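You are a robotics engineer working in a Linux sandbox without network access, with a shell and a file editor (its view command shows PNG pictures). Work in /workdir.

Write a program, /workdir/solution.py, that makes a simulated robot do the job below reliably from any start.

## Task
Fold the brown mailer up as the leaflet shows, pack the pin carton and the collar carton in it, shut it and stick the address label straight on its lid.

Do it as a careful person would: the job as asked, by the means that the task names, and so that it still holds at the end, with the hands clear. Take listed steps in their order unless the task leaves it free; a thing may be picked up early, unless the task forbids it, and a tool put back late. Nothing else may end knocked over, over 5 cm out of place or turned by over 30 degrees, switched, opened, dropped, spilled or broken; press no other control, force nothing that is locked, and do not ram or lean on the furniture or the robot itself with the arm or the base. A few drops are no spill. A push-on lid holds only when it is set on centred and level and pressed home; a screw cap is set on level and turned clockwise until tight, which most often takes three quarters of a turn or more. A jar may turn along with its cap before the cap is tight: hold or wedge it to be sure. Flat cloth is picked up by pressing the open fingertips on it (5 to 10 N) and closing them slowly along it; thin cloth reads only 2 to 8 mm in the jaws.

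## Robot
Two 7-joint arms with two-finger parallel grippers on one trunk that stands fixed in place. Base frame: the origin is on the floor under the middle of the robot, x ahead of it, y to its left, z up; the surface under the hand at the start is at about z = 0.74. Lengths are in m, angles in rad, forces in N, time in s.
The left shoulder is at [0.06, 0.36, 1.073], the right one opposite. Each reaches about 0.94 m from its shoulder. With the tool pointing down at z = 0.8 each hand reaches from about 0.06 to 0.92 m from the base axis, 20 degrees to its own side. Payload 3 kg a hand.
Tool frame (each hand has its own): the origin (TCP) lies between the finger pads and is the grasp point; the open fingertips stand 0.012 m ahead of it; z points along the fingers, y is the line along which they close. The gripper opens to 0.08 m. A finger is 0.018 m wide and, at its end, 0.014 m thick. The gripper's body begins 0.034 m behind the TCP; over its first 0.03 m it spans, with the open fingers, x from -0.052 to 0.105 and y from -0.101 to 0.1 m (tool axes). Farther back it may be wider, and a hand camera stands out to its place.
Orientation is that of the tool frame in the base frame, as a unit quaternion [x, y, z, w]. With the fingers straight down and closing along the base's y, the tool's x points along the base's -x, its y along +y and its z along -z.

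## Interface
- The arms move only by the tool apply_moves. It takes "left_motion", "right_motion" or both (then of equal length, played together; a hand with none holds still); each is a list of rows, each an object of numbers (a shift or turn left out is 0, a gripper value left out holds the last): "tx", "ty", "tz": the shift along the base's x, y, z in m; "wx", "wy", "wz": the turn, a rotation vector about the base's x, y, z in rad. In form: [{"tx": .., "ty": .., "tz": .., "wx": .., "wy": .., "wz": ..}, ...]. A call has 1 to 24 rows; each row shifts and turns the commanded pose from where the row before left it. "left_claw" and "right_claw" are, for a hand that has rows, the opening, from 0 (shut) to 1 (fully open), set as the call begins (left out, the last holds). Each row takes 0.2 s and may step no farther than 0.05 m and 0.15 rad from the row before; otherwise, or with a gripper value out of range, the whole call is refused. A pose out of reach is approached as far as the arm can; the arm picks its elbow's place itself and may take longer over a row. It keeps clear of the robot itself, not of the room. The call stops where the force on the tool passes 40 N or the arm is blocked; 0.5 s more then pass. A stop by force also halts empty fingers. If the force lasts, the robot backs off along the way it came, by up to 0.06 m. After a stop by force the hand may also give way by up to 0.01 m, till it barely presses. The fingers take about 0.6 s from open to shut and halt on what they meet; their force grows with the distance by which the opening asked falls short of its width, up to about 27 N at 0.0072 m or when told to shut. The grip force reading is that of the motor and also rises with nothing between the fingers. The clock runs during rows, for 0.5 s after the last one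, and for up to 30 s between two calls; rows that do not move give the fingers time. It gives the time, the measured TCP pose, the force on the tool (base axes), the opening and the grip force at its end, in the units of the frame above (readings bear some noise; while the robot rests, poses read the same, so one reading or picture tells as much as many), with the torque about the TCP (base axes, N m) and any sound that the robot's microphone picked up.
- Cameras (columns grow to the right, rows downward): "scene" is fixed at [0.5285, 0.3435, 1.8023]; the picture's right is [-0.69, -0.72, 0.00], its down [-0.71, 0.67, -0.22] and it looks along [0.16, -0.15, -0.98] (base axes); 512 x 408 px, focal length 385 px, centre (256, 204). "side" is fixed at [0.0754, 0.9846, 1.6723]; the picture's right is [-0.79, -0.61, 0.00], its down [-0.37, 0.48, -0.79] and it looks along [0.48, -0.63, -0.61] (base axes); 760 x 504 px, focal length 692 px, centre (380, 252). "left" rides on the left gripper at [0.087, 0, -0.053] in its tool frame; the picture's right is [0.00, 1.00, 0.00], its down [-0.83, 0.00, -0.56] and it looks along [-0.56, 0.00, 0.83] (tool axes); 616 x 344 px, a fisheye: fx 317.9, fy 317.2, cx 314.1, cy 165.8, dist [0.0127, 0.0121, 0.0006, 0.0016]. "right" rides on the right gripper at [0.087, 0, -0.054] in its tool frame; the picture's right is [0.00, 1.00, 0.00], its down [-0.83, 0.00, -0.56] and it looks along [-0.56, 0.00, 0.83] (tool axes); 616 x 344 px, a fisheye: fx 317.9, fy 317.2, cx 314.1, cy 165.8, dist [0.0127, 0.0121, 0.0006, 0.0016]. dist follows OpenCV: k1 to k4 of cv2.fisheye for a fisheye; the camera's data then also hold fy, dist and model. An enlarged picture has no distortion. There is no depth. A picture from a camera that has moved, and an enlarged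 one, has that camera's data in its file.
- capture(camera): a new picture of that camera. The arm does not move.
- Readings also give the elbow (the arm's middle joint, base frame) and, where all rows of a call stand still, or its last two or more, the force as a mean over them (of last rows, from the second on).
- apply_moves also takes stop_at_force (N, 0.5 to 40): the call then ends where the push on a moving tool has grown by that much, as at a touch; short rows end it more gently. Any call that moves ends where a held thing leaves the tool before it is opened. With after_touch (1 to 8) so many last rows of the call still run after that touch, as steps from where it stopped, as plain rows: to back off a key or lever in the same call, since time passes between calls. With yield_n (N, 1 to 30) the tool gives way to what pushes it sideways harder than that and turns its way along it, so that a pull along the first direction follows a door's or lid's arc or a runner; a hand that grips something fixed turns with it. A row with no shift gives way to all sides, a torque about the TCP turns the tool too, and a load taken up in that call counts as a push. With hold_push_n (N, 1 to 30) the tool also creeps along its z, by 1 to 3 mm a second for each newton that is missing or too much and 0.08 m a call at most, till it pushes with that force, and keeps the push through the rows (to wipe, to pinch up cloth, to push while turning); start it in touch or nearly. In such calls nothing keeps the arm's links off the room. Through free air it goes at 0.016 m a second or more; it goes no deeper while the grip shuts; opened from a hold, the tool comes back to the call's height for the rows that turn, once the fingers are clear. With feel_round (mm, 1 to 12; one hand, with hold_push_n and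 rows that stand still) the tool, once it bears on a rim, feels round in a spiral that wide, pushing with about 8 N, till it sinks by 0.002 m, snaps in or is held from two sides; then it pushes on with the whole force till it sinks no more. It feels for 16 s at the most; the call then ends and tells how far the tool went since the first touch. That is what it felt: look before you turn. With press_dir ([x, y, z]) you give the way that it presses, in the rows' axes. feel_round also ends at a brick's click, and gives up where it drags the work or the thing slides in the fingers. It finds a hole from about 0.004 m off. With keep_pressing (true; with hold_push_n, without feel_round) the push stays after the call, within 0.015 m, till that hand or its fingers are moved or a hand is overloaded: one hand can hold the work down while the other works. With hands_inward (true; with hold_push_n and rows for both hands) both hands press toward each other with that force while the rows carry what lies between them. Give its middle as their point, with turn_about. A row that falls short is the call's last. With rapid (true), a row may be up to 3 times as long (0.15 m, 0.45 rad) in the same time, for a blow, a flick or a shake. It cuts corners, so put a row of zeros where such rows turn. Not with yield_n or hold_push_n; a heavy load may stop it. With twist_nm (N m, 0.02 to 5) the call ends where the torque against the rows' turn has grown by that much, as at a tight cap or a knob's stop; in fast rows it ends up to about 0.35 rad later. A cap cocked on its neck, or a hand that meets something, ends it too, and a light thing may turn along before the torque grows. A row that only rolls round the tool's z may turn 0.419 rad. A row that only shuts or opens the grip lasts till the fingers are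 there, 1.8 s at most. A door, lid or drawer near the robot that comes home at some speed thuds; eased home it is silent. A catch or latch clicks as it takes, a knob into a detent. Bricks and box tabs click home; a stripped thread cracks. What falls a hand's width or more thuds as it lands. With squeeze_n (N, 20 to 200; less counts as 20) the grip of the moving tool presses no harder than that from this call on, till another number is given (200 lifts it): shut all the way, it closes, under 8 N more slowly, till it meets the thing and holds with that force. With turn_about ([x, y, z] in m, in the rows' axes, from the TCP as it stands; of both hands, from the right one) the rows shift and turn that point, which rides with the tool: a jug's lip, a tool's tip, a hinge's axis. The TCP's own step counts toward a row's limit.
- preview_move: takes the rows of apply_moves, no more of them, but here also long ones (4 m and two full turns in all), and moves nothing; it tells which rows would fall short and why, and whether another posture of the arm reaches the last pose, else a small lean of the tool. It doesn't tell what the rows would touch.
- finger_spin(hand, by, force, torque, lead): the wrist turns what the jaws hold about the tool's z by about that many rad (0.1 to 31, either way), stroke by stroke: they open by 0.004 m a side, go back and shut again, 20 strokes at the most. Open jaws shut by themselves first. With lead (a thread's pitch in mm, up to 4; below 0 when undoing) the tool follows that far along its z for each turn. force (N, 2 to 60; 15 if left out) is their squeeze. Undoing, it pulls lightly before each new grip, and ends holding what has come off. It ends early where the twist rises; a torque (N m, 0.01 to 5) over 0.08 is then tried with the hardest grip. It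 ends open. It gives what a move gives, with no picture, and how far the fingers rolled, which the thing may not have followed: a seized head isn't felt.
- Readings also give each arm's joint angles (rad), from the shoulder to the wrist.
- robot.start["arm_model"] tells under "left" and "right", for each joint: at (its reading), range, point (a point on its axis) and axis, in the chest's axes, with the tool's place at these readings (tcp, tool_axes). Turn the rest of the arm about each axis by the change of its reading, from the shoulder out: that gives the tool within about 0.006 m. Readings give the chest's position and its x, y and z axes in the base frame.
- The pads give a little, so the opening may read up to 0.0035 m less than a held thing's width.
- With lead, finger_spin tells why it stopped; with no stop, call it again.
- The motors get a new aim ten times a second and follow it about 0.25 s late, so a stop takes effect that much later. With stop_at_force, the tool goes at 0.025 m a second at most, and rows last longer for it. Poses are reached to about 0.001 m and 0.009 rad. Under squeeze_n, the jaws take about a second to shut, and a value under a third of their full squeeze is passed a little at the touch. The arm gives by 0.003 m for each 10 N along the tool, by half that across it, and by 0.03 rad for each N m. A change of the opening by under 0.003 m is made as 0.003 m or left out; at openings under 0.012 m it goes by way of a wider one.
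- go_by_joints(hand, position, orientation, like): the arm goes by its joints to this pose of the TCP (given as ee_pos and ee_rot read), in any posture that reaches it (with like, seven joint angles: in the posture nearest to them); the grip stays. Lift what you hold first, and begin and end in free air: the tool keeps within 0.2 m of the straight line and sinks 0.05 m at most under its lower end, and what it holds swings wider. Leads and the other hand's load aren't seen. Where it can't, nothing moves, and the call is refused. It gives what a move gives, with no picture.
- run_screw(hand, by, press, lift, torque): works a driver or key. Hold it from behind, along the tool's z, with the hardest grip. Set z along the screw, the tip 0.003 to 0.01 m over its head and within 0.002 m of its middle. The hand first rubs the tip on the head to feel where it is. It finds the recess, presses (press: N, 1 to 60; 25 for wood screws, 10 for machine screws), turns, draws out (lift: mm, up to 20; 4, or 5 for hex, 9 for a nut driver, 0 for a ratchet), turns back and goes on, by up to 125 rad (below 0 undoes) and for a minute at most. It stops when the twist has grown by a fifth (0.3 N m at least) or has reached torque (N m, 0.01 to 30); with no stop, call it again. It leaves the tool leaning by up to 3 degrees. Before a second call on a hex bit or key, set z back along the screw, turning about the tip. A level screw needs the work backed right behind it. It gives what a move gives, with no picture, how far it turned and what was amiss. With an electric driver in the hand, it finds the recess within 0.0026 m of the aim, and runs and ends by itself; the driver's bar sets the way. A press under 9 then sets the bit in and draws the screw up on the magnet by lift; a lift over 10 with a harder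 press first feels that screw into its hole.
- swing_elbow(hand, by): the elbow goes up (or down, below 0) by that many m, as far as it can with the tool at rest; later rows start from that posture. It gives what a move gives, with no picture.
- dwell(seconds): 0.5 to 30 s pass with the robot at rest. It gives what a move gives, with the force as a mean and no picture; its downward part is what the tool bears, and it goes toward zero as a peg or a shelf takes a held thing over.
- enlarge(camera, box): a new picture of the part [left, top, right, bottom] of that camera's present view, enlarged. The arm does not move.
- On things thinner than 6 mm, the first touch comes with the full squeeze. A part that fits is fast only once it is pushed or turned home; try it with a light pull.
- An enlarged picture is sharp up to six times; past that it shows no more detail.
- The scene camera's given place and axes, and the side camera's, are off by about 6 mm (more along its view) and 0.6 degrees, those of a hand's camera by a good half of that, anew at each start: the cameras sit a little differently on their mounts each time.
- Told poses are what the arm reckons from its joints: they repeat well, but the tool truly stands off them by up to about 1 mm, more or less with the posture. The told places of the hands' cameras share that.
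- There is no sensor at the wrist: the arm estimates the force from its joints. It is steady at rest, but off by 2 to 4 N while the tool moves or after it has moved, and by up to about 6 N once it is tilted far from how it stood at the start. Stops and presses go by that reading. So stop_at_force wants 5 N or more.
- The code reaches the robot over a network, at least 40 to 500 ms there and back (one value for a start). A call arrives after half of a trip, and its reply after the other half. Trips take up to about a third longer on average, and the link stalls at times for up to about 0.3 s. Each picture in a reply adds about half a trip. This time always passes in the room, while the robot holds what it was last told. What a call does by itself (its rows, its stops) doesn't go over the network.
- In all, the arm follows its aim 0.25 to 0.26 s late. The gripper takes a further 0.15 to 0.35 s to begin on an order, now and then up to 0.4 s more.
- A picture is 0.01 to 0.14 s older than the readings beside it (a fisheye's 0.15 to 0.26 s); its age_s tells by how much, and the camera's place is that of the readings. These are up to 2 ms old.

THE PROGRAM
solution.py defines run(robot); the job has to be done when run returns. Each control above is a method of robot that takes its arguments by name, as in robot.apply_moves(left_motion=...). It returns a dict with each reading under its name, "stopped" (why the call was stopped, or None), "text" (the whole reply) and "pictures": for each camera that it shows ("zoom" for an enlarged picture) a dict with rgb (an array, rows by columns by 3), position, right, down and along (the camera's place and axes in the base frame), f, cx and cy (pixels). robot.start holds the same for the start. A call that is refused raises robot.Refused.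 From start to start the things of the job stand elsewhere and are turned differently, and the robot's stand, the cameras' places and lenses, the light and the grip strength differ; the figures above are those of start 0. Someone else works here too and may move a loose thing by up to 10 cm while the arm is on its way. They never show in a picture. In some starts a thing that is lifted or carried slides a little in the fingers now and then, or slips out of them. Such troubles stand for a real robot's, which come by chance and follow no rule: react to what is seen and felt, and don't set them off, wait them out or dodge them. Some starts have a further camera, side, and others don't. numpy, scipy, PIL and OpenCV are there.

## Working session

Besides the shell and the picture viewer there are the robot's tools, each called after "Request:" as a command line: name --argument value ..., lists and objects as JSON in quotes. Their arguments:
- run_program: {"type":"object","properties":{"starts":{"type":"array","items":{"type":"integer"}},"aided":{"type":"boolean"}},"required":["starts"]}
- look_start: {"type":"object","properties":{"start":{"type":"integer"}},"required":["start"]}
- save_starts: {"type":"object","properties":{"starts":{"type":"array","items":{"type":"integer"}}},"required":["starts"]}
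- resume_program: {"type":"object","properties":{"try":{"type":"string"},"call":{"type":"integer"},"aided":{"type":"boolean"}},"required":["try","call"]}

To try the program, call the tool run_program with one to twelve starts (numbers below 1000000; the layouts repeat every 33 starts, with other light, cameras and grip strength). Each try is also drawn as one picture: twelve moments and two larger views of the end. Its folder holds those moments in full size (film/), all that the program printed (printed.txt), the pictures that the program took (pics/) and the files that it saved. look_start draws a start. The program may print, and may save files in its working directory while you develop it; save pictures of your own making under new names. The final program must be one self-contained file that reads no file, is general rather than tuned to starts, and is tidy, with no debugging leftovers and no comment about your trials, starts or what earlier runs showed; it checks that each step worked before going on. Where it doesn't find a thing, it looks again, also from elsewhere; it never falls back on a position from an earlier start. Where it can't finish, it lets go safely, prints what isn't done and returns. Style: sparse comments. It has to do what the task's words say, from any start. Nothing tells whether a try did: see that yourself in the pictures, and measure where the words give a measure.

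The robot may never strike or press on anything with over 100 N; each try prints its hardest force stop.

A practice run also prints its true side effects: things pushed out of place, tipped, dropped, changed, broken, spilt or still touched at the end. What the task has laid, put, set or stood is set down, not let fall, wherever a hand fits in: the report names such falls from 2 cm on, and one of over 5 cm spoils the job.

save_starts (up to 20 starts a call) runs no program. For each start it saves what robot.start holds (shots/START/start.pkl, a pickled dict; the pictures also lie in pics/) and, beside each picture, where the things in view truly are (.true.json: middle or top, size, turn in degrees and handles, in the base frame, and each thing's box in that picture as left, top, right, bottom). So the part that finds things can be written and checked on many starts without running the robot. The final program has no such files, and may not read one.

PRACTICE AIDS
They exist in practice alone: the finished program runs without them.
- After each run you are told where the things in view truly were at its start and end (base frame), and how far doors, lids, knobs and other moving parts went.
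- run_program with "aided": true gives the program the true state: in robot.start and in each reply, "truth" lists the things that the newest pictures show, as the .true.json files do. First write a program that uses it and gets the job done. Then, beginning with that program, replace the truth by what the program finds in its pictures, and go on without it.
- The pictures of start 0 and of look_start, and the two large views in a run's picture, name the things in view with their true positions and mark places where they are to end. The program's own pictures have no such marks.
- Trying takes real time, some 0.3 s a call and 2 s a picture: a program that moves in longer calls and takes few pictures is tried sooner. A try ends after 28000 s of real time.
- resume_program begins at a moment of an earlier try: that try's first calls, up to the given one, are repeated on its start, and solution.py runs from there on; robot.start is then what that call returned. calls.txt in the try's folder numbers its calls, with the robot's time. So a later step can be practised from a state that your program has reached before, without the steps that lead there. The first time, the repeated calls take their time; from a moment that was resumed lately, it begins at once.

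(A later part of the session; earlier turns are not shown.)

Request:
run_program --starts '[134,138,139,140,141,144,145,148,149,150,152,153]'

```text
start 134: the program ran to its end; ended at 1698 s after 700 calls; force stops 2, the hardest at 40 N; side effects: none; picture: runs/080_start134/film.png
truly, at the start (base frame, m): brown mailer middle [0.637, 0.24, 0.741], turned -171.0 degrees; pin carton middle [0.539, 0.488, 0.75], turned 40.0 degrees; brown mailer inside top [0.637, 0.236, 0.743], turned -171.0 degrees; collar carton middle [0.634, 0.409, 0.749], turned 93.0 degrees; address label middle [0.787, -0.199, 0.815], turned -61.0 degrees; brown mailer right lid wing middle [0.564, 0.062, 0.741], turned to 0.0 degrees (shut 90.0, open 0.0); brown mailer right front ear middle [0.518, 0.303, 0.741], turned to -0.0 degrees (shut 90.0, open 0.0); brown mailer front wall middle [0.624, 0.321, 0.741], turned to 0.0 degrees (shut 90.0, open 0.0); brown mailer tuck flap middle [0.675, 0.0, 0.741], turned to -0.0 degrees (shut 90.0, open 0.0); brown mailer right back ear middle [0.543, 0.142, 0.741], turned to 0.0 degrees (shut 90.0, open 0.0); brown mailer lid middle [0.663, 0.077, 0.741], turned to -0.0 degrees (shut 90.0, open 0.0); brown mailer left front ear middle [0.73, 0.337, 0.741], turned to -0.0 degrees (shut 90.0, open 0.0); brown mailer right outer wall middle [0.518, 0.221, 0.741], turned to -0.0 degrees (shut 90.0, open 0.0); brown mailer right wall top middle [0.484, 0.215, 0.741], turned to -0.0 degrees (shut 90.0, open 0.0); brown mailer right inner wall middle [0.45, 0.21, 0.741], turned to -0.0 degrees (shut 90.0, open 0.0); brown mailer back wall middle [0.65, 0.157, 0.741], turned to -0.0 degrees (shut 90.0, open 0.0)
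truly, at the end (base frame, m): brown mailer middle [0.557, 0.033, 0.741], turned -91.0 degrees; pin carton middle [0.561, 0.06, 0.753], turned -3.0 degrees; brown mailer inside top [0.561, 0.033, 0.743], turned -91.0 degrees; collar carton middle [0.559, 0.005, 0.752], turned 178.0 degrees; address label middle [0.557, 0.016, 0.804], turned -92.0 degrees
truly, parts that move: brown mailer right lid wing turns from 90 (shut) to 0 (open) degrees: 0 at the start, 0 to 158.7 on the way, 93.3 at the end; brown mailer right front ear turns from 90 (shut) to 0 (open) degrees: -0 at the start, -38.6 to 150.2 on the way, 89.4 at the end; brown mailer front wall turns from 90 (shut) to 0 (open) degrees: 0 at the start, 0 to 149.7 on the way, 89.2 at the end; brown mailer tuck flap turns from 90 (shut) to 0 (open) degrees: -0 at the start, -0 to 113.8 on the way, 88.1 at the end; brown mailer right back ear turns from 90 (shut) to 0 (open) degrees: 0 at the start, -26.9 to 151.9 on the way, 89.5 at the end; brown mailer lid turns from 90 (shut) to 0 (open) degrees: -0 at the start, -3.6 to 91.5 on the way, 91.5 at the end; brown mailer left front ear turns from 90 (shut) to 0 (open) degrees: -0 at the start, -38.6 to 151.3 on the way, 89.4 at the end; brown mailer right outer wall turns from 90 (shut) to 0 (open) degrees: -0 at the start, -0.1 to 90.4 on the way, 89.6 at the end
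While trying to set the pin carton aside: the fingers missed the pin carton.

start 138: the program ran to its end; ended at 1410 s after 661 calls; force stops 0; side effects: none; picture: runs/080_start138/film.png
truly, at the start (base frame, m): brown mailer middle [0.513, 0.05, 0.741], turned -108.0 degrees; pin carton middle [0.61, 0.304, 0.75], turned -82.0 degrees; brown mailer inside top [0.516, 0.048, 0.743], turned -108.0 degrees; collar carton middle [0.604, 0.449, 0.749], turned 35.0 degrees; address label middle [0.675, -0.221, 0.815], turned -88.0 degrees; label feeder middle [0.72, -0.219, 0.777], turned -88.0 degrees; brown mailer right lid wing middle [0.637, -0.097, 0.741], turned to 0.0 degrees (shut 90.0, open 0.0); brown mailer right back ear middle [0.556, -0.078, 0.741], turned to 0.0 degrees (shut 90.0, open 0.0); brown mailer right inner wall middle [0.453, -0.13, 0.741], turned to -0.0 degrees (shut 90.0, open 0.0); brown mailer right wall top middle [0.464, -0.097, 0.741], turned to -0.0 degrees (shut 90.0, open 0.0); brown mailer lid middle [0.669, -0.003, 0.741], turned to -0.0 degrees (shut 90.0, open 0.0); brown mailer right outer wall middle [0.475, -0.064, 0.741], turned to -0.0 degrees (shut 90.0, open 0.0); brown mailer tuck flap middle [0.742, -0.027, 0.741], turned to -0.0 degrees (shut 90.0, open 0.0); brown mailer back wall middle [0.591, 0.023, 0.741], turned to -0.0 degrees (shut 90.0, open 0.0); brown mailer left front ear middle [0.469, 0.177, 0.741], turned to -0.0 degrees (shut 90.0, open 0.0); brown mailer left inner wall middle [0.572, 0.229, 0.741], turned to -0.0 degrees (shut 90.0, open 0.0)
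truly, at the end (base frame, m): brown mailer middle [0.563, 0.15, 0.741], turned -89.0 degrees; pin carton middle [0.567, 0.177, 0.753], turned 0.0 degrees; brown mailer inside top [0.567, 0.151, 0.743], turned -89.0 degrees; collar carton middle [0.567, 0.123, 0.752], turned 1.0 degrees; address label middle [0.564, 0.132, 0.804], turned -89.0 degrees
truly, parts that move: brown mailer right lid wing turns from 90 (shut) to 0 (open) degrees: 0 at the start, 0 to 157.9 on the way, 91.9 at the end; brown mailer right back ear turns from 90 (shut) to 0 (open) degrees: 0 at the start, -26 to 146.7 on the way, 89.5 at the end; brown mailer right inner wall turns from 90 (shut) to 0 (open) degrees: -0 at the start, -0 to 112.1 on the way, 89.2 at the end; brown mailer right wall top turns from 90 (shut) to 0 (open) degrees: -0 at the start, -0.4 to 95.7 on the way, 90.2 at the end; brown mailer lid turns from 90 (shut) to 0 (open) degrees: -0 at the start, -3.6 to 91.5 on the way, 91.5 at the end; brown mailer right outer wall turns from 90 (shut) to 0 (open) degrees: -0 at the start, -0.1 to 90.4 on the way, 89.6 at the end; brown mailer tuck flap turns from 90 (shut) to 0 (open) degrees: -0 at the start, -0 to 116.3 on the way, 88.1 at the end; brown mailer back wall turns from 90 (shut) to 0 (open) degrees: -0 at the start, -0.1 to 147.5 on the way, 91.2 at the end
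While trying to pack the pin carton: the fingers met the pin carton's top.

start 139: the program ran to its end; ended at 1407 s after 668 calls; force stops 0; side effects: none; picture: runs/080_start139/film.png
truly, at the start (base frame, m): brown mailer middle [0.582, 0.001, 0.741], turned -99.0 degrees; pin carton middle [0.525, 0.266, 0.75], turned 53.0 degrees; brown mailer inside top [0.586, 0.0, 0.743], turned -99.0 degrees; collar carton middle [0.665, 0.375, 0.749], turned 124.0 degrees; address label middle [0.671, -0.374, 0.815], turned -100.0 degrees; brown mailer right wall top middle [0.558, -0.152, 0.741], turned to -0.0 degrees (shut 90.0, open 0.0); brown mailer right inner wall middle [0.553, -0.186, 0.741], turned to -0.0 degrees (shut 90.0, open 0.0); brown mailer right outer wall middle [0.564, -0.118, 0.741], turned to -0.0 degrees (shut 90.0, open 0.0); brown mailer right front ear middle [0.485, -0.093, 0.741], turned to -0.0 degrees (shut 90.0, open 0.0); brown mailer right back ear middle [0.646, -0.118, 0.741], turned to 0.0 degrees (shut 90.0, open 0.0); brown mailer front wall middle [0.501, 0.014, 0.741], turned to 0.0 degrees (shut 90.0, open 0.0); brown mailer back wall middle [0.664, -0.012, 0.741], turned to -0.0 degrees (shut 90.0, open 0.0); brown mailer right lid wing middle [0.729, -0.123, 0.741], turned to 0.0 degrees (shut 90.0, open 0.0); brown mailer left inner wall middle [0.611, 0.188, 0.741], turned to -0.0 degrees (shut 90.0, open 0.0); brown mailer left wall top middle [0.606, 0.154, 0.741], turned to -0.0 degrees (shut 90.0, open 0.0); brown mailer lid middle [0.745, -0.024, 0.741], turned to -0.0 degrees (shut 90.0, open 0.0)
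truly, at the end (base frame, m): brown mailer middle [0.563, 0.004, 0.741], turned -88.0 degrees; pin carton middle [0.567, 0.031, 0.753], turned -179.0 degrees; brown mailer inside top [0.567, 0.004, 0.743], turned -88.0 degrees; collar carton middle [0.569, -0.024, 0.752], turned -178.0 degrees; address label middle [0.564, -0.015, 0.804], turned -88.0 degrees
truly, parts that move: brown mailer right wall top turns from 90 (shut) to 0 (open) degrees: -0 at the start, -0.1 to 93.4 on the way, 92.1 at the end; brown mailer right inner wall turns from 90 (shut) to 0 (open) degrees: -0 at the start, -0 to 109.6 on the way, 87.3 at the end; brown mailer right outer wall turns from 90 (shut) to 0 (open) degrees: -0 at the start, -0.1 to 90.4 on the way, 89.6 at the end; brown mailer right front ear turns from 90 (shut) to 0 (open) degrees: -0 at the start, -39.7 to 150.2 on the way, 89.4 at the end; brown mailer right back ear turns from 90 (shut) to 0 (open) degrees: 0 at the start, -22.7 to 150.6 on the way, 89.5 at the end; brown mailer front wall turns from 90 (shut) to 0 (open) degrees: 0 at the start, 0 to 150 on the way, 89.2 at the end; brown mailer back wall turns from 90 (shut) to 0 (open) degrees: -0 at the start, -0 to 146.3 on the way, 91.2 at the end; brown mailer right lid wing turns from 90 (shut) to 0 (open) degrees: 0 at the start, 0 to 160.5 on the way, 93.6 at the end

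start 140: the program ran to its end; ended at 1378 s after 663 calls; force stops 0; side effects: none; picture: runs/080_start140/film.png
truly, at the start (base frame, m): brown mailer middle [0.588, 0.051, 0.741], turned -1.0 degrees; pin carton middle [0.532, 0.484, 0.75], turned -138.0 degrees; brown mailer inside top [0.588, 0.055, 0.743], turned -1.0 degrees; collar carton middle [0.434, 0.456, 0.749], turned 104.0 degrees; address label middle [0.576, -0.245, 0.815], turned -90.0 degrees; brown mailer left front ear middle [0.479, -0.029, 0.741], turned to -0.0 degrees (shut 90.0, open 0.0); brown mailer left lid wing middle [0.49, 0.217, 0.741], turned to 0.0 degrees (shut 90.0, open 0.0); brown mailer left outer wall middle [0.468, 0.053, 0.741], turned to -0.0 degrees (shut 90.0, open 0.0); brown mailer front wall middle [0.587, -0.031, 0.741], turned to 0.0 degrees (shut 90.0, open 0.0); brown mailer left wall top middle [0.433, 0.054, 0.741], turned to -0.0 degrees (shut 90.0, open 0.0); brown mailer tuck flap middle [0.592, 0.293, 0.741], turned to -0.0 degrees (shut 90.0, open 0.0); brown mailer left inner wall middle [0.399, 0.054, 0.741], turned to -0.0 degrees (shut 90.0, open 0.0); brown mailer lid middle [0.59, 0.216, 0.741], turned to -0.0 degrees (shut 90.0, open 0.0); brown mailer left back ear middle [0.482, 0.134, 0.741], turned to 0.0 degrees (shut 90.0, open 0.0); label feeder middle [0.621, -0.245, 0.777], turned -90.0 degrees; brown mailer right front ear middle [0.694, -0.032, 0.741], turned to -0.0 degrees (shut 90.0, open 0.0)
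truly, at the end (base frame, m): brown mailer middle [0.55, 0.151, 0.741], turned -91.0 degrees; pin carton middle [0.555, 0.18, 0.753], turned -3.0 degrees; brown mailer inside top [0.554, 0.151, 0.743], turned -91.0 degrees; collar carton middle [0.554, 0.122, 0.752], turned 179.0 degrees; address label middle [0.549, 0.135, 0.804], turned -92.0 degrees
truly, parts that move: brown mailer left front ear turns from 90 (shut) to 0 (open) degrees: -0 at the start, -38.9 to 151.3 on the way, 89.4 at the end; brown mailer left lid wing turns from 90 (shut) to 0 (open) degrees: 0 at the start, 0 to 158.2 on the way, 92.6 at the end; brown mailer left outer wall turns from 90 (shut) to 0 (open) degrees: -0 at the start, -1.5 to 90.4 on the way, 89.6 at the end; brown mailer front wall turns from 90 (shut) to 0 (open) degrees: 0 at the start, 0 to 149.8 on the way, 89.2 at the end; brown mailer left wall top turns from 90 (shut) to 0 (open) degrees: -0 at the start, -0.8 to 98.5 on the way, 92.2 at the end; brown mailer tuck flap turns from 90 (shut) to 0 (open) degrees: -0 at the start, -0 to 111.6 on the way, 88.1 at the end; brown mailer left inner wall turns from 90 (shut) to 0 (open) degrees: -0 at the start, -0 to 109 on the way, 87.1 at the end; brown mailer lid turns from 90 (shut) to 0 (open) degrees: -0 at the start, -4.2 to 91.5 on the way, 91.5 at the end
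While trying to set the pin carton aside: it slipped out of the left hand.

start 141: the program ran to its end; ended at 1384 s after 648 calls; force stops 0; side effects: none; picture: runs/080_start141/film.png
truly, at the start (base frame, m): brown mailer middle [0.63, 0.128, 0.741], turned 94.0 degrees; pin carton middle [0.581, 0.402, 0.75], turned -166.0 degrees; brown mailer inside top [0.626, 0.128, 0.743], turned 94.0 degrees; collar carton middle [0.743, 0.406, 0.749], turned 87.0 degrees; address label middle [0.568, -0.245, 0.815], turned -79.0 degrees; brown mailer right lid wing middle [0.459, 0.216, 0.741], turned to 0.0 degrees (shut 90.0, open 0.0); brown mailer right back ear middle [0.541, 0.229, 0.741], turned to 0.0 degrees (shut 90.0, open 0.0); label feeder middle [0.612, -0.236, 0.777], turned -79.0 degrees; brown mailer right inner wall middle [0.616, 0.316, 0.741], turned to -0.0 degrees (shut 90.0, open 0.0); brown mailer right wall top middle [0.619, 0.282, 0.741], turned to -0.0 degrees (shut 90.0, open 0.0); brown mailer right outer wall middle [0.621, 0.248, 0.741], turned to -0.0 degrees (shut 90.0, open 0.0); brown mailer left inner wall middle [0.644, -0.06, 0.741], turned to -0.0 degrees (shut 90.0, open 0.0); brown mailer lid middle [0.466, 0.116, 0.741], turned to -0.0 degrees (shut 90.0, open 0.0); brown mailer back wall middle [0.547, 0.122, 0.741], turned to -0.0 degrees (shut 90.0, open 0.0); brown mailer left wall top middle [0.642, -0.026, 0.741], turned to -0.0 degrees (shut 90.0, open 0.0); brown mailer tuck flap middle [0.389, 0.11, 0.741], turned to -0.0 degrees (shut 90.0, open 0.0)
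truly, at the end (base frame, m): brown mailer middle [0.536, 0.161, 0.741], turned -90.0 degrees; pin carton middle [0.54, 0.189, 0.753], turned 179.0 degrees; brown mailer inside top [0.54, 0.161, 0.743], turned -90.0 degrees; collar carton middle [0.54, 0.133, 0.752], turned -180.0 degrees; address label middle [0.537, 0.145, 0.804], turned -90.0 degrees
truly, parts that move: brown mailer right lid wing turns from 90 (shut) to 0 (open) degrees: 0 at the start, 0 to 165.4 on the way, 91.5 at the end; brown mailer right back ear turns from 90 (shut) to 0 (open) degrees: 0 at the start, -24.8 to 146.7 on the way, 89.5 at the end; brown mailer right inner wall turns from 90 (shut) to 0 (open) degrees: -0 at the start, -0 to 109.3 on the way, 88 at the end; brown mailer right wall top turns from 90 (shut) to 0 (open) degrees: -0 at the start, -0.6 to 94.9 on the way, 91.3 at the end; brown mailer right outer wall turns from 90 (shut) to 0 (open) degrees: -0 at the start, -0.1 to 90.4 on the way, 89.6 at the end; brown mailer left inner wall turns from 90 (shut) to 0 (open) degrees: -0 at the start, -0 to 111.5 on the way, 88.4 at the end; brown mailer lid turns from 90 (shut) to 0 (open) degrees: -0 at the start, -3.5 to 91.5 on the way, 91.5 at the end; brown mailer back wall turns from 90 (shut) to 0 (open) degrees: -0 at the start, -0 to 147.1 on the way, 91.2 at the end

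start 144: the program ran to its end; ended at 1321 s after 628 calls; force stops 0; side effects: none; picture: runs/080_start144/film.png
truly, at the start (base frame, m): brown mailer middle [0.508, 0.077, 0.741], turned -73.0 degrees; pin carton middle [0.564, 0.371, 0.75], turned -6.0 degrees; brown mailer inside top [0.512, 0.078, 0.743], turned -73.0 degrees; collar carton middle [0.746, 0.293, 0.749], turned -119.0 degrees; address label middle [0.609, -0.272, 0.815], turned -98.0 degrees; brown mailer left inner wall middle [0.453, 0.257, 0.741], turned to -0.0 degrees (shut 90.0, open 0.0); brown mailer right wall top middle [0.554, -0.071, 0.741], turned to -0.0 degrees (shut 90.0, open 0.0); brown mailer right inner wall middle [0.564, -0.104, 0.741], turned to -0.0 degrees (shut 90.0, open 0.0); brown mailer right outer wall middle [0.544, -0.038, 0.741], turned to -0.0 degrees (shut 90.0, open 0.0); brown mailer right front ear middle [0.462, -0.05, 0.741], turned to -0.0 degrees (shut 90.0, open 0.0); brown mailer left wall top middle [0.463, 0.225, 0.741], turned to -0.0 degrees (shut 90.0, open 0.0); brown mailer left outer wall middle [0.473, 0.191, 0.741], turned to -0.0 degrees (shut 90.0, open 0.0); brown mailer right back ear middle [0.618, -0.002, 0.741], turned to 0.0 degrees (shut 90.0, open 0.0); brown mailer left front ear middle [0.399, 0.155, 0.741], turned to -0.0 degrees (shut 90.0, open 0.0); brown mailer left back ear middle [0.554, 0.203, 0.741], turned to 0.0 degrees (shut 90.0, open 0.0); brown mailer front wall middle [0.429, 0.052, 0.741], turned to 0.0 degrees (shut 90.0, open 0.0)
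truly, at the end (base frame, m): brown mailer middle [0.544, 0.128, 0.741], turned -93.0 degrees; pin carton middle [0.55, 0.156, 0.753], turned -4.0 degrees; brown mailer inside top [0.548, 0.128, 0.743], turned -93.0 degrees; address label middle [0.545, 0.11, 0.804], turned -93.0 degrees
truly, parts that move: brown mailer left inner wall turns from 90 (shut) to 0 (open) degrees: -0 at the start, -0 to 110 on the way, 88.8 at the end; brown mailer right wall top turns from 90 (shut) to 0 (open) degrees: -0 at the start, -0.6 to 94.8 on the way, 90.5 at the end; brown mailer right inner wall turns from 90 (shut) to 0 (open) degrees: -0 at the start, -0 to 111.6 on the way, 88.9 at the end; brown mailer right outer wall turns from 90 (shut) to 0 (open) degrees: -0 at the start, -0.1 to 90.4 on the way, 89.6 at the end; brown mailer right front ear turns from 90 (shut) to 0 (open) degrees: -0 at the start, -39.2 to 151.3 on the way, 89.4 at the end; brown mailer left wall top turns from 90 (shut) to 0 (open) degrees: -0 at the start, -0.2 to 98.2 on the way, 90.6 at the end; brown mailer left outer wall turns from 90 (shut) to 0 (open) degrees: -0 at the start, -1.7 to 90.4 on the way, 89.6 at the end; brown mailer right back ear turns from 90 (shut) to 0 (open) degrees: 0 at the start, -26.4 to 149.2 on the way, 89.5 at the end
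While trying to set the collar carton aside: the fingers met the collar carton's top.

start 145: the program ran to its end; ended at 1447 s after 648 calls; force stops 0; side effects: none; picture: runs/080_start145/film.png
truly, at the start (base frame, m): brown mailer middle [0.531, -0.104, 0.741], turned -22.0 degrees; pin carton middle [0.482, 0.311, 0.75], turned -90.0 degrees; brown mailer inside top [0.532, -0.101, 0.743], turned -22.0 degrees; collar carton middle [0.575, 0.305, 0.749], turned 40.0 degrees; address label middle [0.48, -0.363, 0.815], turned -50.0 degrees; label feeder middle [0.515, -0.334, 0.777], turned -50.0 degrees; brown mailer tuck flap middle [0.621, 0.121, 0.741], turned to -0.0 degrees (shut 90.0, open 0.0); brown mailer front wall middle [0.5, -0.181, 0.741], turned to 0.0 degrees (shut 90.0, open 0.0); brown mailer right front ear middle [0.601, -0.22, 0.741], turned to -0.0 degrees (shut 90.0, open 0.0); brown mailer lid middle [0.592, 0.048, 0.741], turned to -0.0 degrees (shut 90.0, open 0.0); brown mailer left lid wing middle [0.499, 0.085, 0.741], turned to 0.0 degrees (shut 90.0, open 0.0); brown mailer left front ear middle [0.401, -0.14, 0.741], turned to -0.0 degrees (shut 90.0, open 0.0); brown mailer right outer wall middle [0.642, -0.149, 0.741], turned to -0.0 degrees (shut 90.0, open 0.0); brown mailer right lid wing middle [0.685, 0.011, 0.741], turned to 0.0 degrees (shut 90.0, open 0.0); brown mailer right wall top middle [0.675, -0.162, 0.741], turned to -0.0 degrees (shut 90.0, open 0.0); brown mailer back wall middle [0.562, -0.027, 0.741], turned to -0.0 degrees (shut 90.0, open 0.0)
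truly, at the end (base frame, m): brown mailer middle [0.534, 0.111, 0.741], turned -90.0 degrees; pin carton middle [0.538, 0.135, 0.753], turned -2.0 degrees; brown mailer inside top [0.538, 0.111, 0.743], turned -90.0 degrees; collar carton middle [0.536, 0.083, 0.752], turned -1.0 degrees; address label middle [0.535, 0.094, 0.804], turned -90.0 degrees; label feeder middle [0.515, -0.334, 0.777], turned -50.0 degrees
truly, parts that move: brown mailer tuck flap turns from 90 (shut) to 0 (open) degrees: -0 at the start, -0.3 to 114.6 on the way, 88.1 at the end; brown mailer front wall turns from 90 (shut) to 0 (open) degrees: 0 at the start, 0 to 149.9 on the way, 89.2 at the end; brown mailer right front ear turns from 90 (shut) to 0 (open) degrees: -0 at the start, -39.1 to 151.7 on the way, 89.4 at the end; brown mailer lid turns from 90 (shut) to 0 (open) degrees: -0 at the start, -3.6 to 91.5 on the way, 91.5 at the end; brown mailer left lid wing turns from 90 (shut) to 0 (open) degrees: 0 at the start, -0.1 to 157.5 on the way, 91.6 at the end; brown mailer left front ear turns from 90 (shut) to 0 (open) degrees: -0 at the start, -39.1 to 151.4 on the way, 89.4 at the end; brown mailer right outer wall turns from 90 (shut) to 0 (open) degrees: -0 at the start, -0.1 to 90.4 on the way, 89.6 at the end; brown mailer right lid wing turns from 90 (shut) to 0 (open) degrees: 0 at the start, 0 to 158 on the way, 91.7 at the end

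start 148: the program ran to its end; ended at 1616 s after 641 calls; force stops 1, the hardest at 40 N; side effects: none; picture: runs/080_start148/film.png
truly, at the start (base frame, m): brown mailer middle [0.489, 0.067, 0.741], turned -105.0 degrees; pin carton middle [0.476, 0.474, 0.75], turned -140.0 degrees; brown mailer inside top [0.493, 0.066, 0.743], turned -105.0 degrees; collar carton middle [0.687, 0.288, 0.749], turned -47.0 degrees; address label middle [0.484, -0.217, 0.815], turned -73.0 degrees; brown mailer right lid wing middle [0.621, -0.073, 0.741], turned to 0.0 degrees (shut 90.0, open 0.0); label feeder middle [0.527, -0.203, 0.777], turned -73.0 degrees; brown mailer tuck flap middle [0.722, 0.003, 0.741], turned to -0.0 degrees (shut 90.0, open 0.0); brown mailer right back ear middle [0.539, -0.058, 0.741], turned to 0.0 degrees (shut 90.0, open 0.0); brown mailer lid middle [0.647, 0.023, 0.741], turned to -0.0 degrees (shut 90.0, open 0.0); brown mailer back wall middle [0.569, 0.045, 0.741], turned to -0.0 degrees (shut 90.0, open 0.0); brown mailer left inner wall middle [0.539, 0.249, 0.741], turned to -0.0 degrees (shut 90.0, open 0.0); brown mailer left front ear middle [0.439, 0.192, 0.741], turned to -0.0 degrees (shut 90.0, open 0.0); brown mailer right outer wall middle [0.457, -0.049, 0.741], turned to -0.0 degrees (shut 90.0, open 0.0); brown mailer left wall top middle [0.53, 0.216, 0.741], turned to -0.0 degrees (shut 90.0, open 0.0); brown mailer right wall top middle [0.448, -0.082, 0.741], turned to -0.0 degrees (shut 90.0, open 0.0)
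truly, at the end (base frame, m): brown mailer middle [0.525, 0.231, 0.741], turned -91.0 degrees; pin carton middle [0.531, 0.258, 0.753], turned 177.0 degrees; brown mailer inside top [0.529, 0.231, 0.743], turned -91.0 degrees; collar carton middle [0.529, 0.202, 0.752], turned -1.0 degrees; address label middle [0.524, 0.212, 0.804], turned -91.0 degrees; brown mailer left wall top middle [0.527, 0.316, 0.804], turned to 91.9 degrees (shut 90.0, open 0.0); brown mailer left front ear middle [0.497, 0.317, 0.772], turned to 89.4 degrees (shut 90.0, open 0.0); brown mailer left outer wall middle [0.527, 0.319, 0.773], turned to 89.6 degrees (shut 90.0, open 0.0); brown mailer left inner wall middle [0.527, 0.312, 0.774], turned to 87.4 degrees (shut 90.0, open 0.0); brown mailer left lid wing middle [0.528, 0.306, 0.779], turned to 95.0 degrees (shut 90.0, open 0.0); brown mailer left back ear middle [0.555, 0.315, 0.771], turned to 89.5 degrees (shut 90.0, open 0.0)
truly, parts that move: brown mailer right lid wing turns from 90 (shut) to 0 (open) degrees: 0 at the start, -0.3 to 158 on the way, 92.7 at the end; brown mailer tuck flap turns from 90 (shut) to 0 (open) degrees: -0 at the start, -0 to 113 on the way, 88.1 at the end; brown mailer right back ear turns from 90 (shut) to 0 (open) degrees: 0 at the start, -26.8 to 149.9 on the way, 89.5 at the end; brown mailer lid turns from 90 (shut) to 0 (open) degrees: -0 at the start, -3.9 to 91.5 on the way, 91.5 at the end; brown mailer back wall turns from 90 (shut) to 0 (open) degrees: -0 at the start, -0 to 147.7 on the way, 91.2 at the end; brown mailer left inner wall turns from 90 (shut) to 0 (open) degrees: -0 at the start, -0 to 111.7 on the way, 87.4 at the end; brown mailer left front ear turns from 90 (shut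) to 0 (open) degrees: -0 at the start, -35.7 to 152.2 on the way, 89.4 at the end; brown mailer right outer wall turns from 90 (shut) to 0 (open) degrees: -0 at the start, -0.1 to 90.4 on the way, 89.6 at the end

start 149: the program ran to its end; ended at 1463 s after 616 calls; force stops 0; side effects: none; picture: runs/080_start149/film.png
truly, at the start (base frame, m): brown mailer middle [0.762, 0.017, 0.741], turned 79.0 degrees; pin carton middle [0.678, 0.36, 0.75], turned 104.0 degrees; brown mailer inside top [0.758, 0.017, 0.743], turned 79.0 degrees; collar carton middle [0.625, 0.223, 0.749], turned 50.0 degrees; address label middle [0.761, -0.335, 0.815], turned -83.0 degrees; brown mailer right lid wing middle [0.619, 0.146, 0.741], turned to 0.0 degrees (shut 90.0, open 0.0); brown mailer right back ear middle [0.702, 0.138, 0.741], turned to 0.0 degrees (shut 90.0, open 0.0); brown mailer right inner wall middle [0.798, 0.202, 0.741], turned to -0.0 degrees (shut 90.0, open 0.0); brown mailer right wall top middle [0.791, 0.169, 0.741], turned to -0.0 degrees (shut 90.0, open 0.0); brown mailer left lid wing middle [0.581, -0.05, 0.741], turned to 0.0 degrees (shut 90.0, open 0.0); brown mailer left back ear middle [0.661, -0.073, 0.741], turned to 0.0 degrees (shut 90.0, open 0.0); brown mailer right outer wall middle [0.784, 0.134, 0.741], turned to -0.0 degrees (shut 90.0, open 0.0); brown mailer left inner wall middle [0.726, -0.169, 0.741], turned to -0.0 degrees (shut 90.0, open 0.0); brown mailer left wall top middle [0.732, -0.135, 0.741], turned to -0.0 degrees (shut 90.0, open 0.0); brown mailer tuck flap middle [0.524, 0.063, 0.741], turned to -0.0 degrees (shut 90.0, open 0.0); brown mailer lid middle [0.6, 0.048, 0.741],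 turned to -0.0 degrees (shut 90.0, open 0.0)
truly, at the end (base frame, m): brown mailer middle [0.567, -0.002, 0.741], turned -92.0 degrees; pin carton middle [0.571, 0.026, 0.753], turned 177.0 degrees; brown mailer inside top [0.571, -0.002, 0.743], turned -92.0 degrees; collar carton middle [0.57, -0.03, 0.752], turned 178.0 degrees; address label middle [0.566, -0.019, 0.804], turned -91.0 degrees
truly, parts that move: brown mailer right lid wing turns from 90 (shut) to 0 (open) degrees: 0 at the start, 0 to 159.3 on the way, 93.4 at the end; brown mailer right back ear turns from 90 (shut) to 0 (open) degrees: 0 at the start, -23.1 to 151.1 on the way, 89.5 at the end; brown mailer right inner wall turns from 90 (shut) to 0 (open) degrees: -0 at the start, -0 to 111.5 on the way, 88.4 at the end; brown mailer right wall top turns from 90 (shut) to 0 (open) degrees: -0 at the start, -0.3 to 96.7 on the way, 91 at the end; brown mailer left lid wing turns from 90 (shut) to 0 (open) degrees: 0 at the start, -0.2 to 158.9 on the way, 93.1 at the end; brown mailer left back ear turns from 90 (shut) to 0 (open) degrees: 0 at the start, -23.1 to 149.8 on the way, 89.5 at the end; brown mailer right outer wall turns from 90 (shut) to 0 (open) degrees: -0 at the start, -0.1 to 90.4 on the way, 89.6 at the end; brown mailer left inner wall turns from 90 (shut) to 0 (open) degrees: -0 at the start, -0 to 109.3 on the way, 88.7 at the end

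start 150: the program ran to its end; ended at 1466 s after 698 calls; force stops 0; side effects: none; picture: runs/080_start150/film.png
truly, at the start (base frame, m): brown mailer middle [0.581, -0.004, 0.741], turned -91.0 degrees; pin carton middle [0.771, 0.396, 0.75], turned -111.0 degrees; brown mailer inside top [0.585, -0.004, 0.743], turned -91.0 degrees; collar carton middle [0.664, 0.344, 0.749], turned -103.0 degrees; address label middle [0.662, -0.328, 0.815], turned -76.0 degrees; brown mailer left inner wall middle [0.584, 0.185, 0.741], turned to -0.0 degrees (shut 90.0, open 0.0); brown mailer left wall top middle [0.584, 0.151, 0.741], turned to -0.0 degrees (shut 90.0, open 0.0); brown mailer right wall top middle [0.579, -0.159, 0.741], turned to -0.0 degrees (shut 90.0, open 0.0); brown mailer right inner wall middle [0.578, -0.193, 0.741], turned to -0.0 degrees (shut 90.0, open 0.0); brown mailer right outer wall middle [0.579, -0.124, 0.741], turned to -0.0 degrees (shut 90.0, open 0.0); brown mailer right front ear middle [0.498, -0.11, 0.741], turned to -0.0 degrees (shut 90.0, open 0.0); brown mailer left front ear middle [0.501, 0.105, 0.741], turned to -0.0 degrees (shut 90.0, open 0.0); brown mailer left outer wall middle [0.583, 0.116, 0.741], turned to -0.0 degrees (shut 90.0, open 0.0); brown mailer right back ear middle [0.661, -0.113, 0.741], turned to 0.0 degrees (shut 90.0, open 0.0); label feeder middle [0.705, -0.317, 0.777], turned -76.0 degrees; brown mailer front wall middle [0.499, -0.003, 0.741], turned to -0.0 degrees (shut 90.0, open 0.0)
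truly, at the end (base frame, m): brown mailer middle [0.561, 0.059, 0.741], turned -91.0 degrees; pin carton middle [0.566, 0.085, 0.753], turned -2.0 degrees; brown mailer inside top [0.565, 0.059, 0.743], turned -91.0 degrees; collar carton middle [0.564, 0.03, 0.752], turned -1.0 degrees; address label middle [0.562, 0.042, 0.804], turned -91.0 degrees
truly, parts that move: brown mailer left inner wall turns from 90 (shut) to 0 (open) degrees: -0 at the start, -0 to 111.4 on the way, 89.5 at the end; brown mailer left wall top turns from 90 (shut) to 0 (open) degrees: -0 at the start, -0.4 to 98.3 on the way, 89.9 at the end; brown mailer right wall top turns from 90 (shut) to 0 (open) degrees: -0 at the start, -0 to 97.1 on the way, 90.3 at the end; brown mailer right inner wall turns from 90 (shut) to 0 (open) degrees: -0 at the start, -0 to 109.9 on the way, 89.1 at the end; brown mailer right outer wall turns from 90 (shut) to 0 (open) degrees: -0 at the start, -0.1 to 90.4 on the way, 89.6 at the end; brown mailer right front ear turns from 90 (shut) to 0 (open) degrees: -0 at the start, -27.9 to 151 on the way, 89.4 at the end; brown mailer left front ear turns from 90 (shut) to 0 (open) degrees: -0 at the start, -27.9 to 151.7 on the way, 89.4 at the end; brown mailer left outer wall turns from 90 (shut) to 0 (open) degrees: -0 at the start, -1.1 to 90.4 on the way, 89.6 at the end

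start 152: the program ran to its end; ended at 1574 s after 650 calls; force stops 0; side effects: none; picture: runs/080_start152/film.png
truly, at the start (base frame, m): brown mailer middle [0.579, 0.04, 0.741], turned -162.0 degrees; pin carton middle [0.508, 0.348, 0.75], turned -19.0 degrees; brown mailer inside top [0.581, 0.036, 0.743], turned -162.0 degrees; collar carton middle [0.667, 0.304, 0.749], turned 103.0 degrees; address label middle [0.598, -0.353, 0.815], turned -55.0 degrees; brown mailer right lid wing middle [0.536, -0.148, 0.741], turned to 0.0 degrees (shut 90.0, open 0.0); label feeder middle [0.634, -0.327, 0.777], turned -55.0 degrees; brown mailer right back ear middle [0.503, -0.071, 0.741], turned to 0.0 degrees (shut 90.0, open 0.0); brown mailer lid middle [0.631, -0.117, 0.741], turned to -0.0 degrees (shut 90.0, open 0.0); brown mailer tuck flap middle [0.655, -0.19, 0.741], turned to -0.0 degrees (shut 90.0, open 0.0); brown mailer back wall middle [0.605, -0.039, 0.741], turned to -0.0 degrees (shut 90.0, open 0.0); brown mailer front wall middle [0.554, 0.118, 0.741], turned to 0.0 degrees (shut 90.0, open 0.0); brown mailer right front ear middle [0.452, 0.084, 0.741], turned to -0.0 degrees (shut 90.0, open 0.0); brown mailer right outer wall middle [0.465, 0.002, 0.741], turned to -0.0 degrees (shut 90.0, open 0.0); brown mailer right wall top middle [0.432, -0.009, 0.741], turned to -0.0 degrees (shut 90.0, open 0.0); brown mailer right inner wall middle [0.4, -0.019, 0.741], turned to -0.0 degrees (shut 90.0, open 0.0)
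truly, at the end (base frame, m): brown mailer middle [0.526, 0.063, 0.741], turned -89.0 degrees; collar carton middle [0.533, 0.035, 0.752], turned -180.0 degrees; address label middle [0.527, 0.045, 0.804], turned -89.0 degrees; label feeder middle [0.634, -0.327, 0.777], turned -55.0 degrees
truly, parts that move: brown mailer right lid wing turns from 90 (shut) to 0 (open) degrees: 0 at the start, 0 to 157.9 on the way, 92.5 at the end; brown mailer right back ear turns from 90 (shut) to 0 (open) degrees: 0 at the start, -27.8 to 149.3 on the way, 89.5 at the end; brown mailer lid turns from 90 (shut) to 0 (open) degrees: -0 at the start, -3.4 to 91.5 on the way, 91.5 at the end; brown mailer tuck flap turns from 90 (shut) to 0 (open) degrees: -0 at the start, -0 to 114.2 on the way, 88.1 at the end; brown mailer back wall turns from 90 (shut) to 0 (open) degrees: -0 at the start, -0.1 to 148.4 on the way, 91.2 at the end; brown mailer front wall turns from 90 (shut) to 0 (open) degrees: 0 at the start, 0 to 149.1 on the way, 89.2 at the end; brown mailer right front ear turns from 90 (shut) to 0 (open) degrees: -0 at the start, -36.1 to 152.2 on the way, 89.4 at the end; brown mailer right outer wall turns from 90 (shut) to 0 (open) degrees: -0 at the start, -0.1 to 90.4 on the way, 89.6 at the end

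start 153: the program ran to its end; ended at 1557 s after 707 calls; force stops 0; side effects: none; picture: runs/080_start153/film.png
truly, at the start (base frame, m): brown mailer middle [0.561, 0.055, 0.741], turned -104.0 degrees; pin carton middle [0.636, 0.404, 0.75], turned -104.0 degrees; brown mailer inside top [0.565, 0.054, 0.743], turned -104.0 degrees; collar carton middle [0.757, 0.262, 0.749], turned 137.0 degrees; address label middle [0.643, -0.321, 0.815], turned -81.0 degrees; brown mailer right inner wall middle [0.516, -0.128, 0.741], turned to -0.0 degrees (shut 90.0, open 0.0); brown mailer right wall top middle [0.524, -0.095, 0.741], turned to -0.0 degrees (shut 90.0, open 0.0); brown mailer right outer wall middle [0.533, -0.061, 0.741], turned to -0.0 degrees (shut 90.0, open 0.0); brown mailer right back ear middle [0.615, -0.069, 0.741], turned to 0.0 degrees (shut 90.0, open 0.0); brown mailer right front ear middle [0.456, -0.03, 0.741], turned to -0.0 degrees (shut 90.0, open 0.0); brown mailer left front ear middle [0.507, 0.179, 0.741], turned to -0.0 degrees (shut 90.0, open 0.0); brown mailer right lid wing middle [0.697, -0.081, 0.741], turned to 0.0 degrees (shut 90.0, open 0.0); brown mailer left inner wall middle [0.606, 0.239, 0.741], turned to -0.0 degrees (shut 90.0, open 0.0); brown mailer left wall top middle [0.598, 0.206, 0.741], turned to -0.0 degrees (shut 90.0, open 0.0); brown mailer left outer wall middle [0.59, 0.172, 0.741], turned to -0.0 degrees (shut 90.0, open 0.0); brown mailer back wall middle [0.642, 0.035, 0.741], turned to -0.0 degrees (shut 90.0, open 0.0)
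truly, at the end (base frame, m): brown mailer middle [0.529, 0.05, 0.741], turned -89.0 degrees; pin carton middle [0.533, 0.076, 0.753], turned 0.0 degrees; brown mailer inside top [0.533, 0.05, 0.743], turned -89.0 degrees; address label middle [0.53, 0.034, 0.804], turned -89.0 degrees
truly, parts that move: brown mailer right inner wall turns from 90 (shut) to 0 (open) degrees: -0 at the start, -0 to 113.5 on the way, 88.4 at the end; brown mailer right wall top turns from 90 (shut) to 0 (open) degrees: -0 at the start, -0.7 to 95.9 on the way, 90.9 at the end; brown mailer right outer wall turns from 90 (shut) to 0 (open) degrees: -0 at the start, -0.2 to 90.4 on the way, 89.6 at the end; brown mailer right back ear turns from 90 (shut) to 0 (open) degrees: 0 at the start, -24.7 to 148.6 on the way, 89.5 at the end; brown mailer right front ear turns from 90 (shut) to 0 (open) degrees: -0 at the start, -34.6 to 151.6 on the way, 89.4 at the end; brown mailer left front ear turns from 90 (shut) to 0 (open) degrees: -0 at the start, -34.6 to 151.1 on the way, 89.4 at the end; brown mailer right lid wing turns from 90 (shut) to 0 (open) degrees: 0 at the start, 0 to 157.1 on the way, 91.7 at the end; brown mailer left inner wall turns from 90 (shut) to 0 (open) degrees: -0 at the start, -0 to 111.5 on the way, 87 at the end
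While trying to set the pin carton aside: it slipped out of the left hand.
While trying to set the pin carton aside: it slipped out of the left hand.
While trying to set the collar carton aside: the fingers missed the collar carton.
While trying to pack the pin carton: it slipped out of the left hand.
```

```bash
cd /workdir && cmp solution.py dev/final_v2.py && echo same && python3 dev/ends.py 080 && ls -la dev/a.png && cat dev/ends.py
```

```text
same
-rw-r--r-- 1 agent agent 2068928 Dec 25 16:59 dev/a.png
import sys, glob, os, json
from PIL import Image, ImageDraw
import numpy as np
runs = sorted(glob.glob(f'/workdir/runs/{sys.argv[1]}_*'))
W = Image.new('RGB', (6 * 260, ((len(runs) + 2) // 3) * 260))
for k, r in enumerate(runs):
    fs = sorted(glob.glob(r + '/pics/*.png'), key=lambda f: int(os.path.basename(f).split('_')[0]))
    zooms = [f for f in fs if f.endswith('zoom.png')]
    # the first close-up after the last solitary left picture that precedes the wings
    names = [os.path.basename(f)[:-4].split('_') for f in fs]
    packed = None
    for i in range(1, len(fs) - 3):
        if names[i][1] == 'left' and names[i - 1][1] == 'left' and int(names[i][0]) - int(names[i - 1][0]) > 4 and names[i + 1][1] == 'zoom' and i < len(fs) - 25:
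            packed = fs[i + 1]
    for j, f in enumerate((packed, zooms[-1])):
        if f is None: continue
        im = Image.open(f).convert('RGB'); w, h = im.size; c = int(min(w, h) * 0.26)
        im = im.crop((w // 2 - c, h // 2 - c, w // 2 + c, h // 2 + c)).resize((260, 260), Image.LANCZOS)
        ImageDraw.Draw(im).text((3, 3), r.split('_')[-1] + ' ' + os.path.basename(f)[:-4], fill=(255, 255, 0))
        W.paste(im, ((k % 3) * 520 + j * 260, (k // 3) * 260))
W.save('/workdir/dev/a.png')
```

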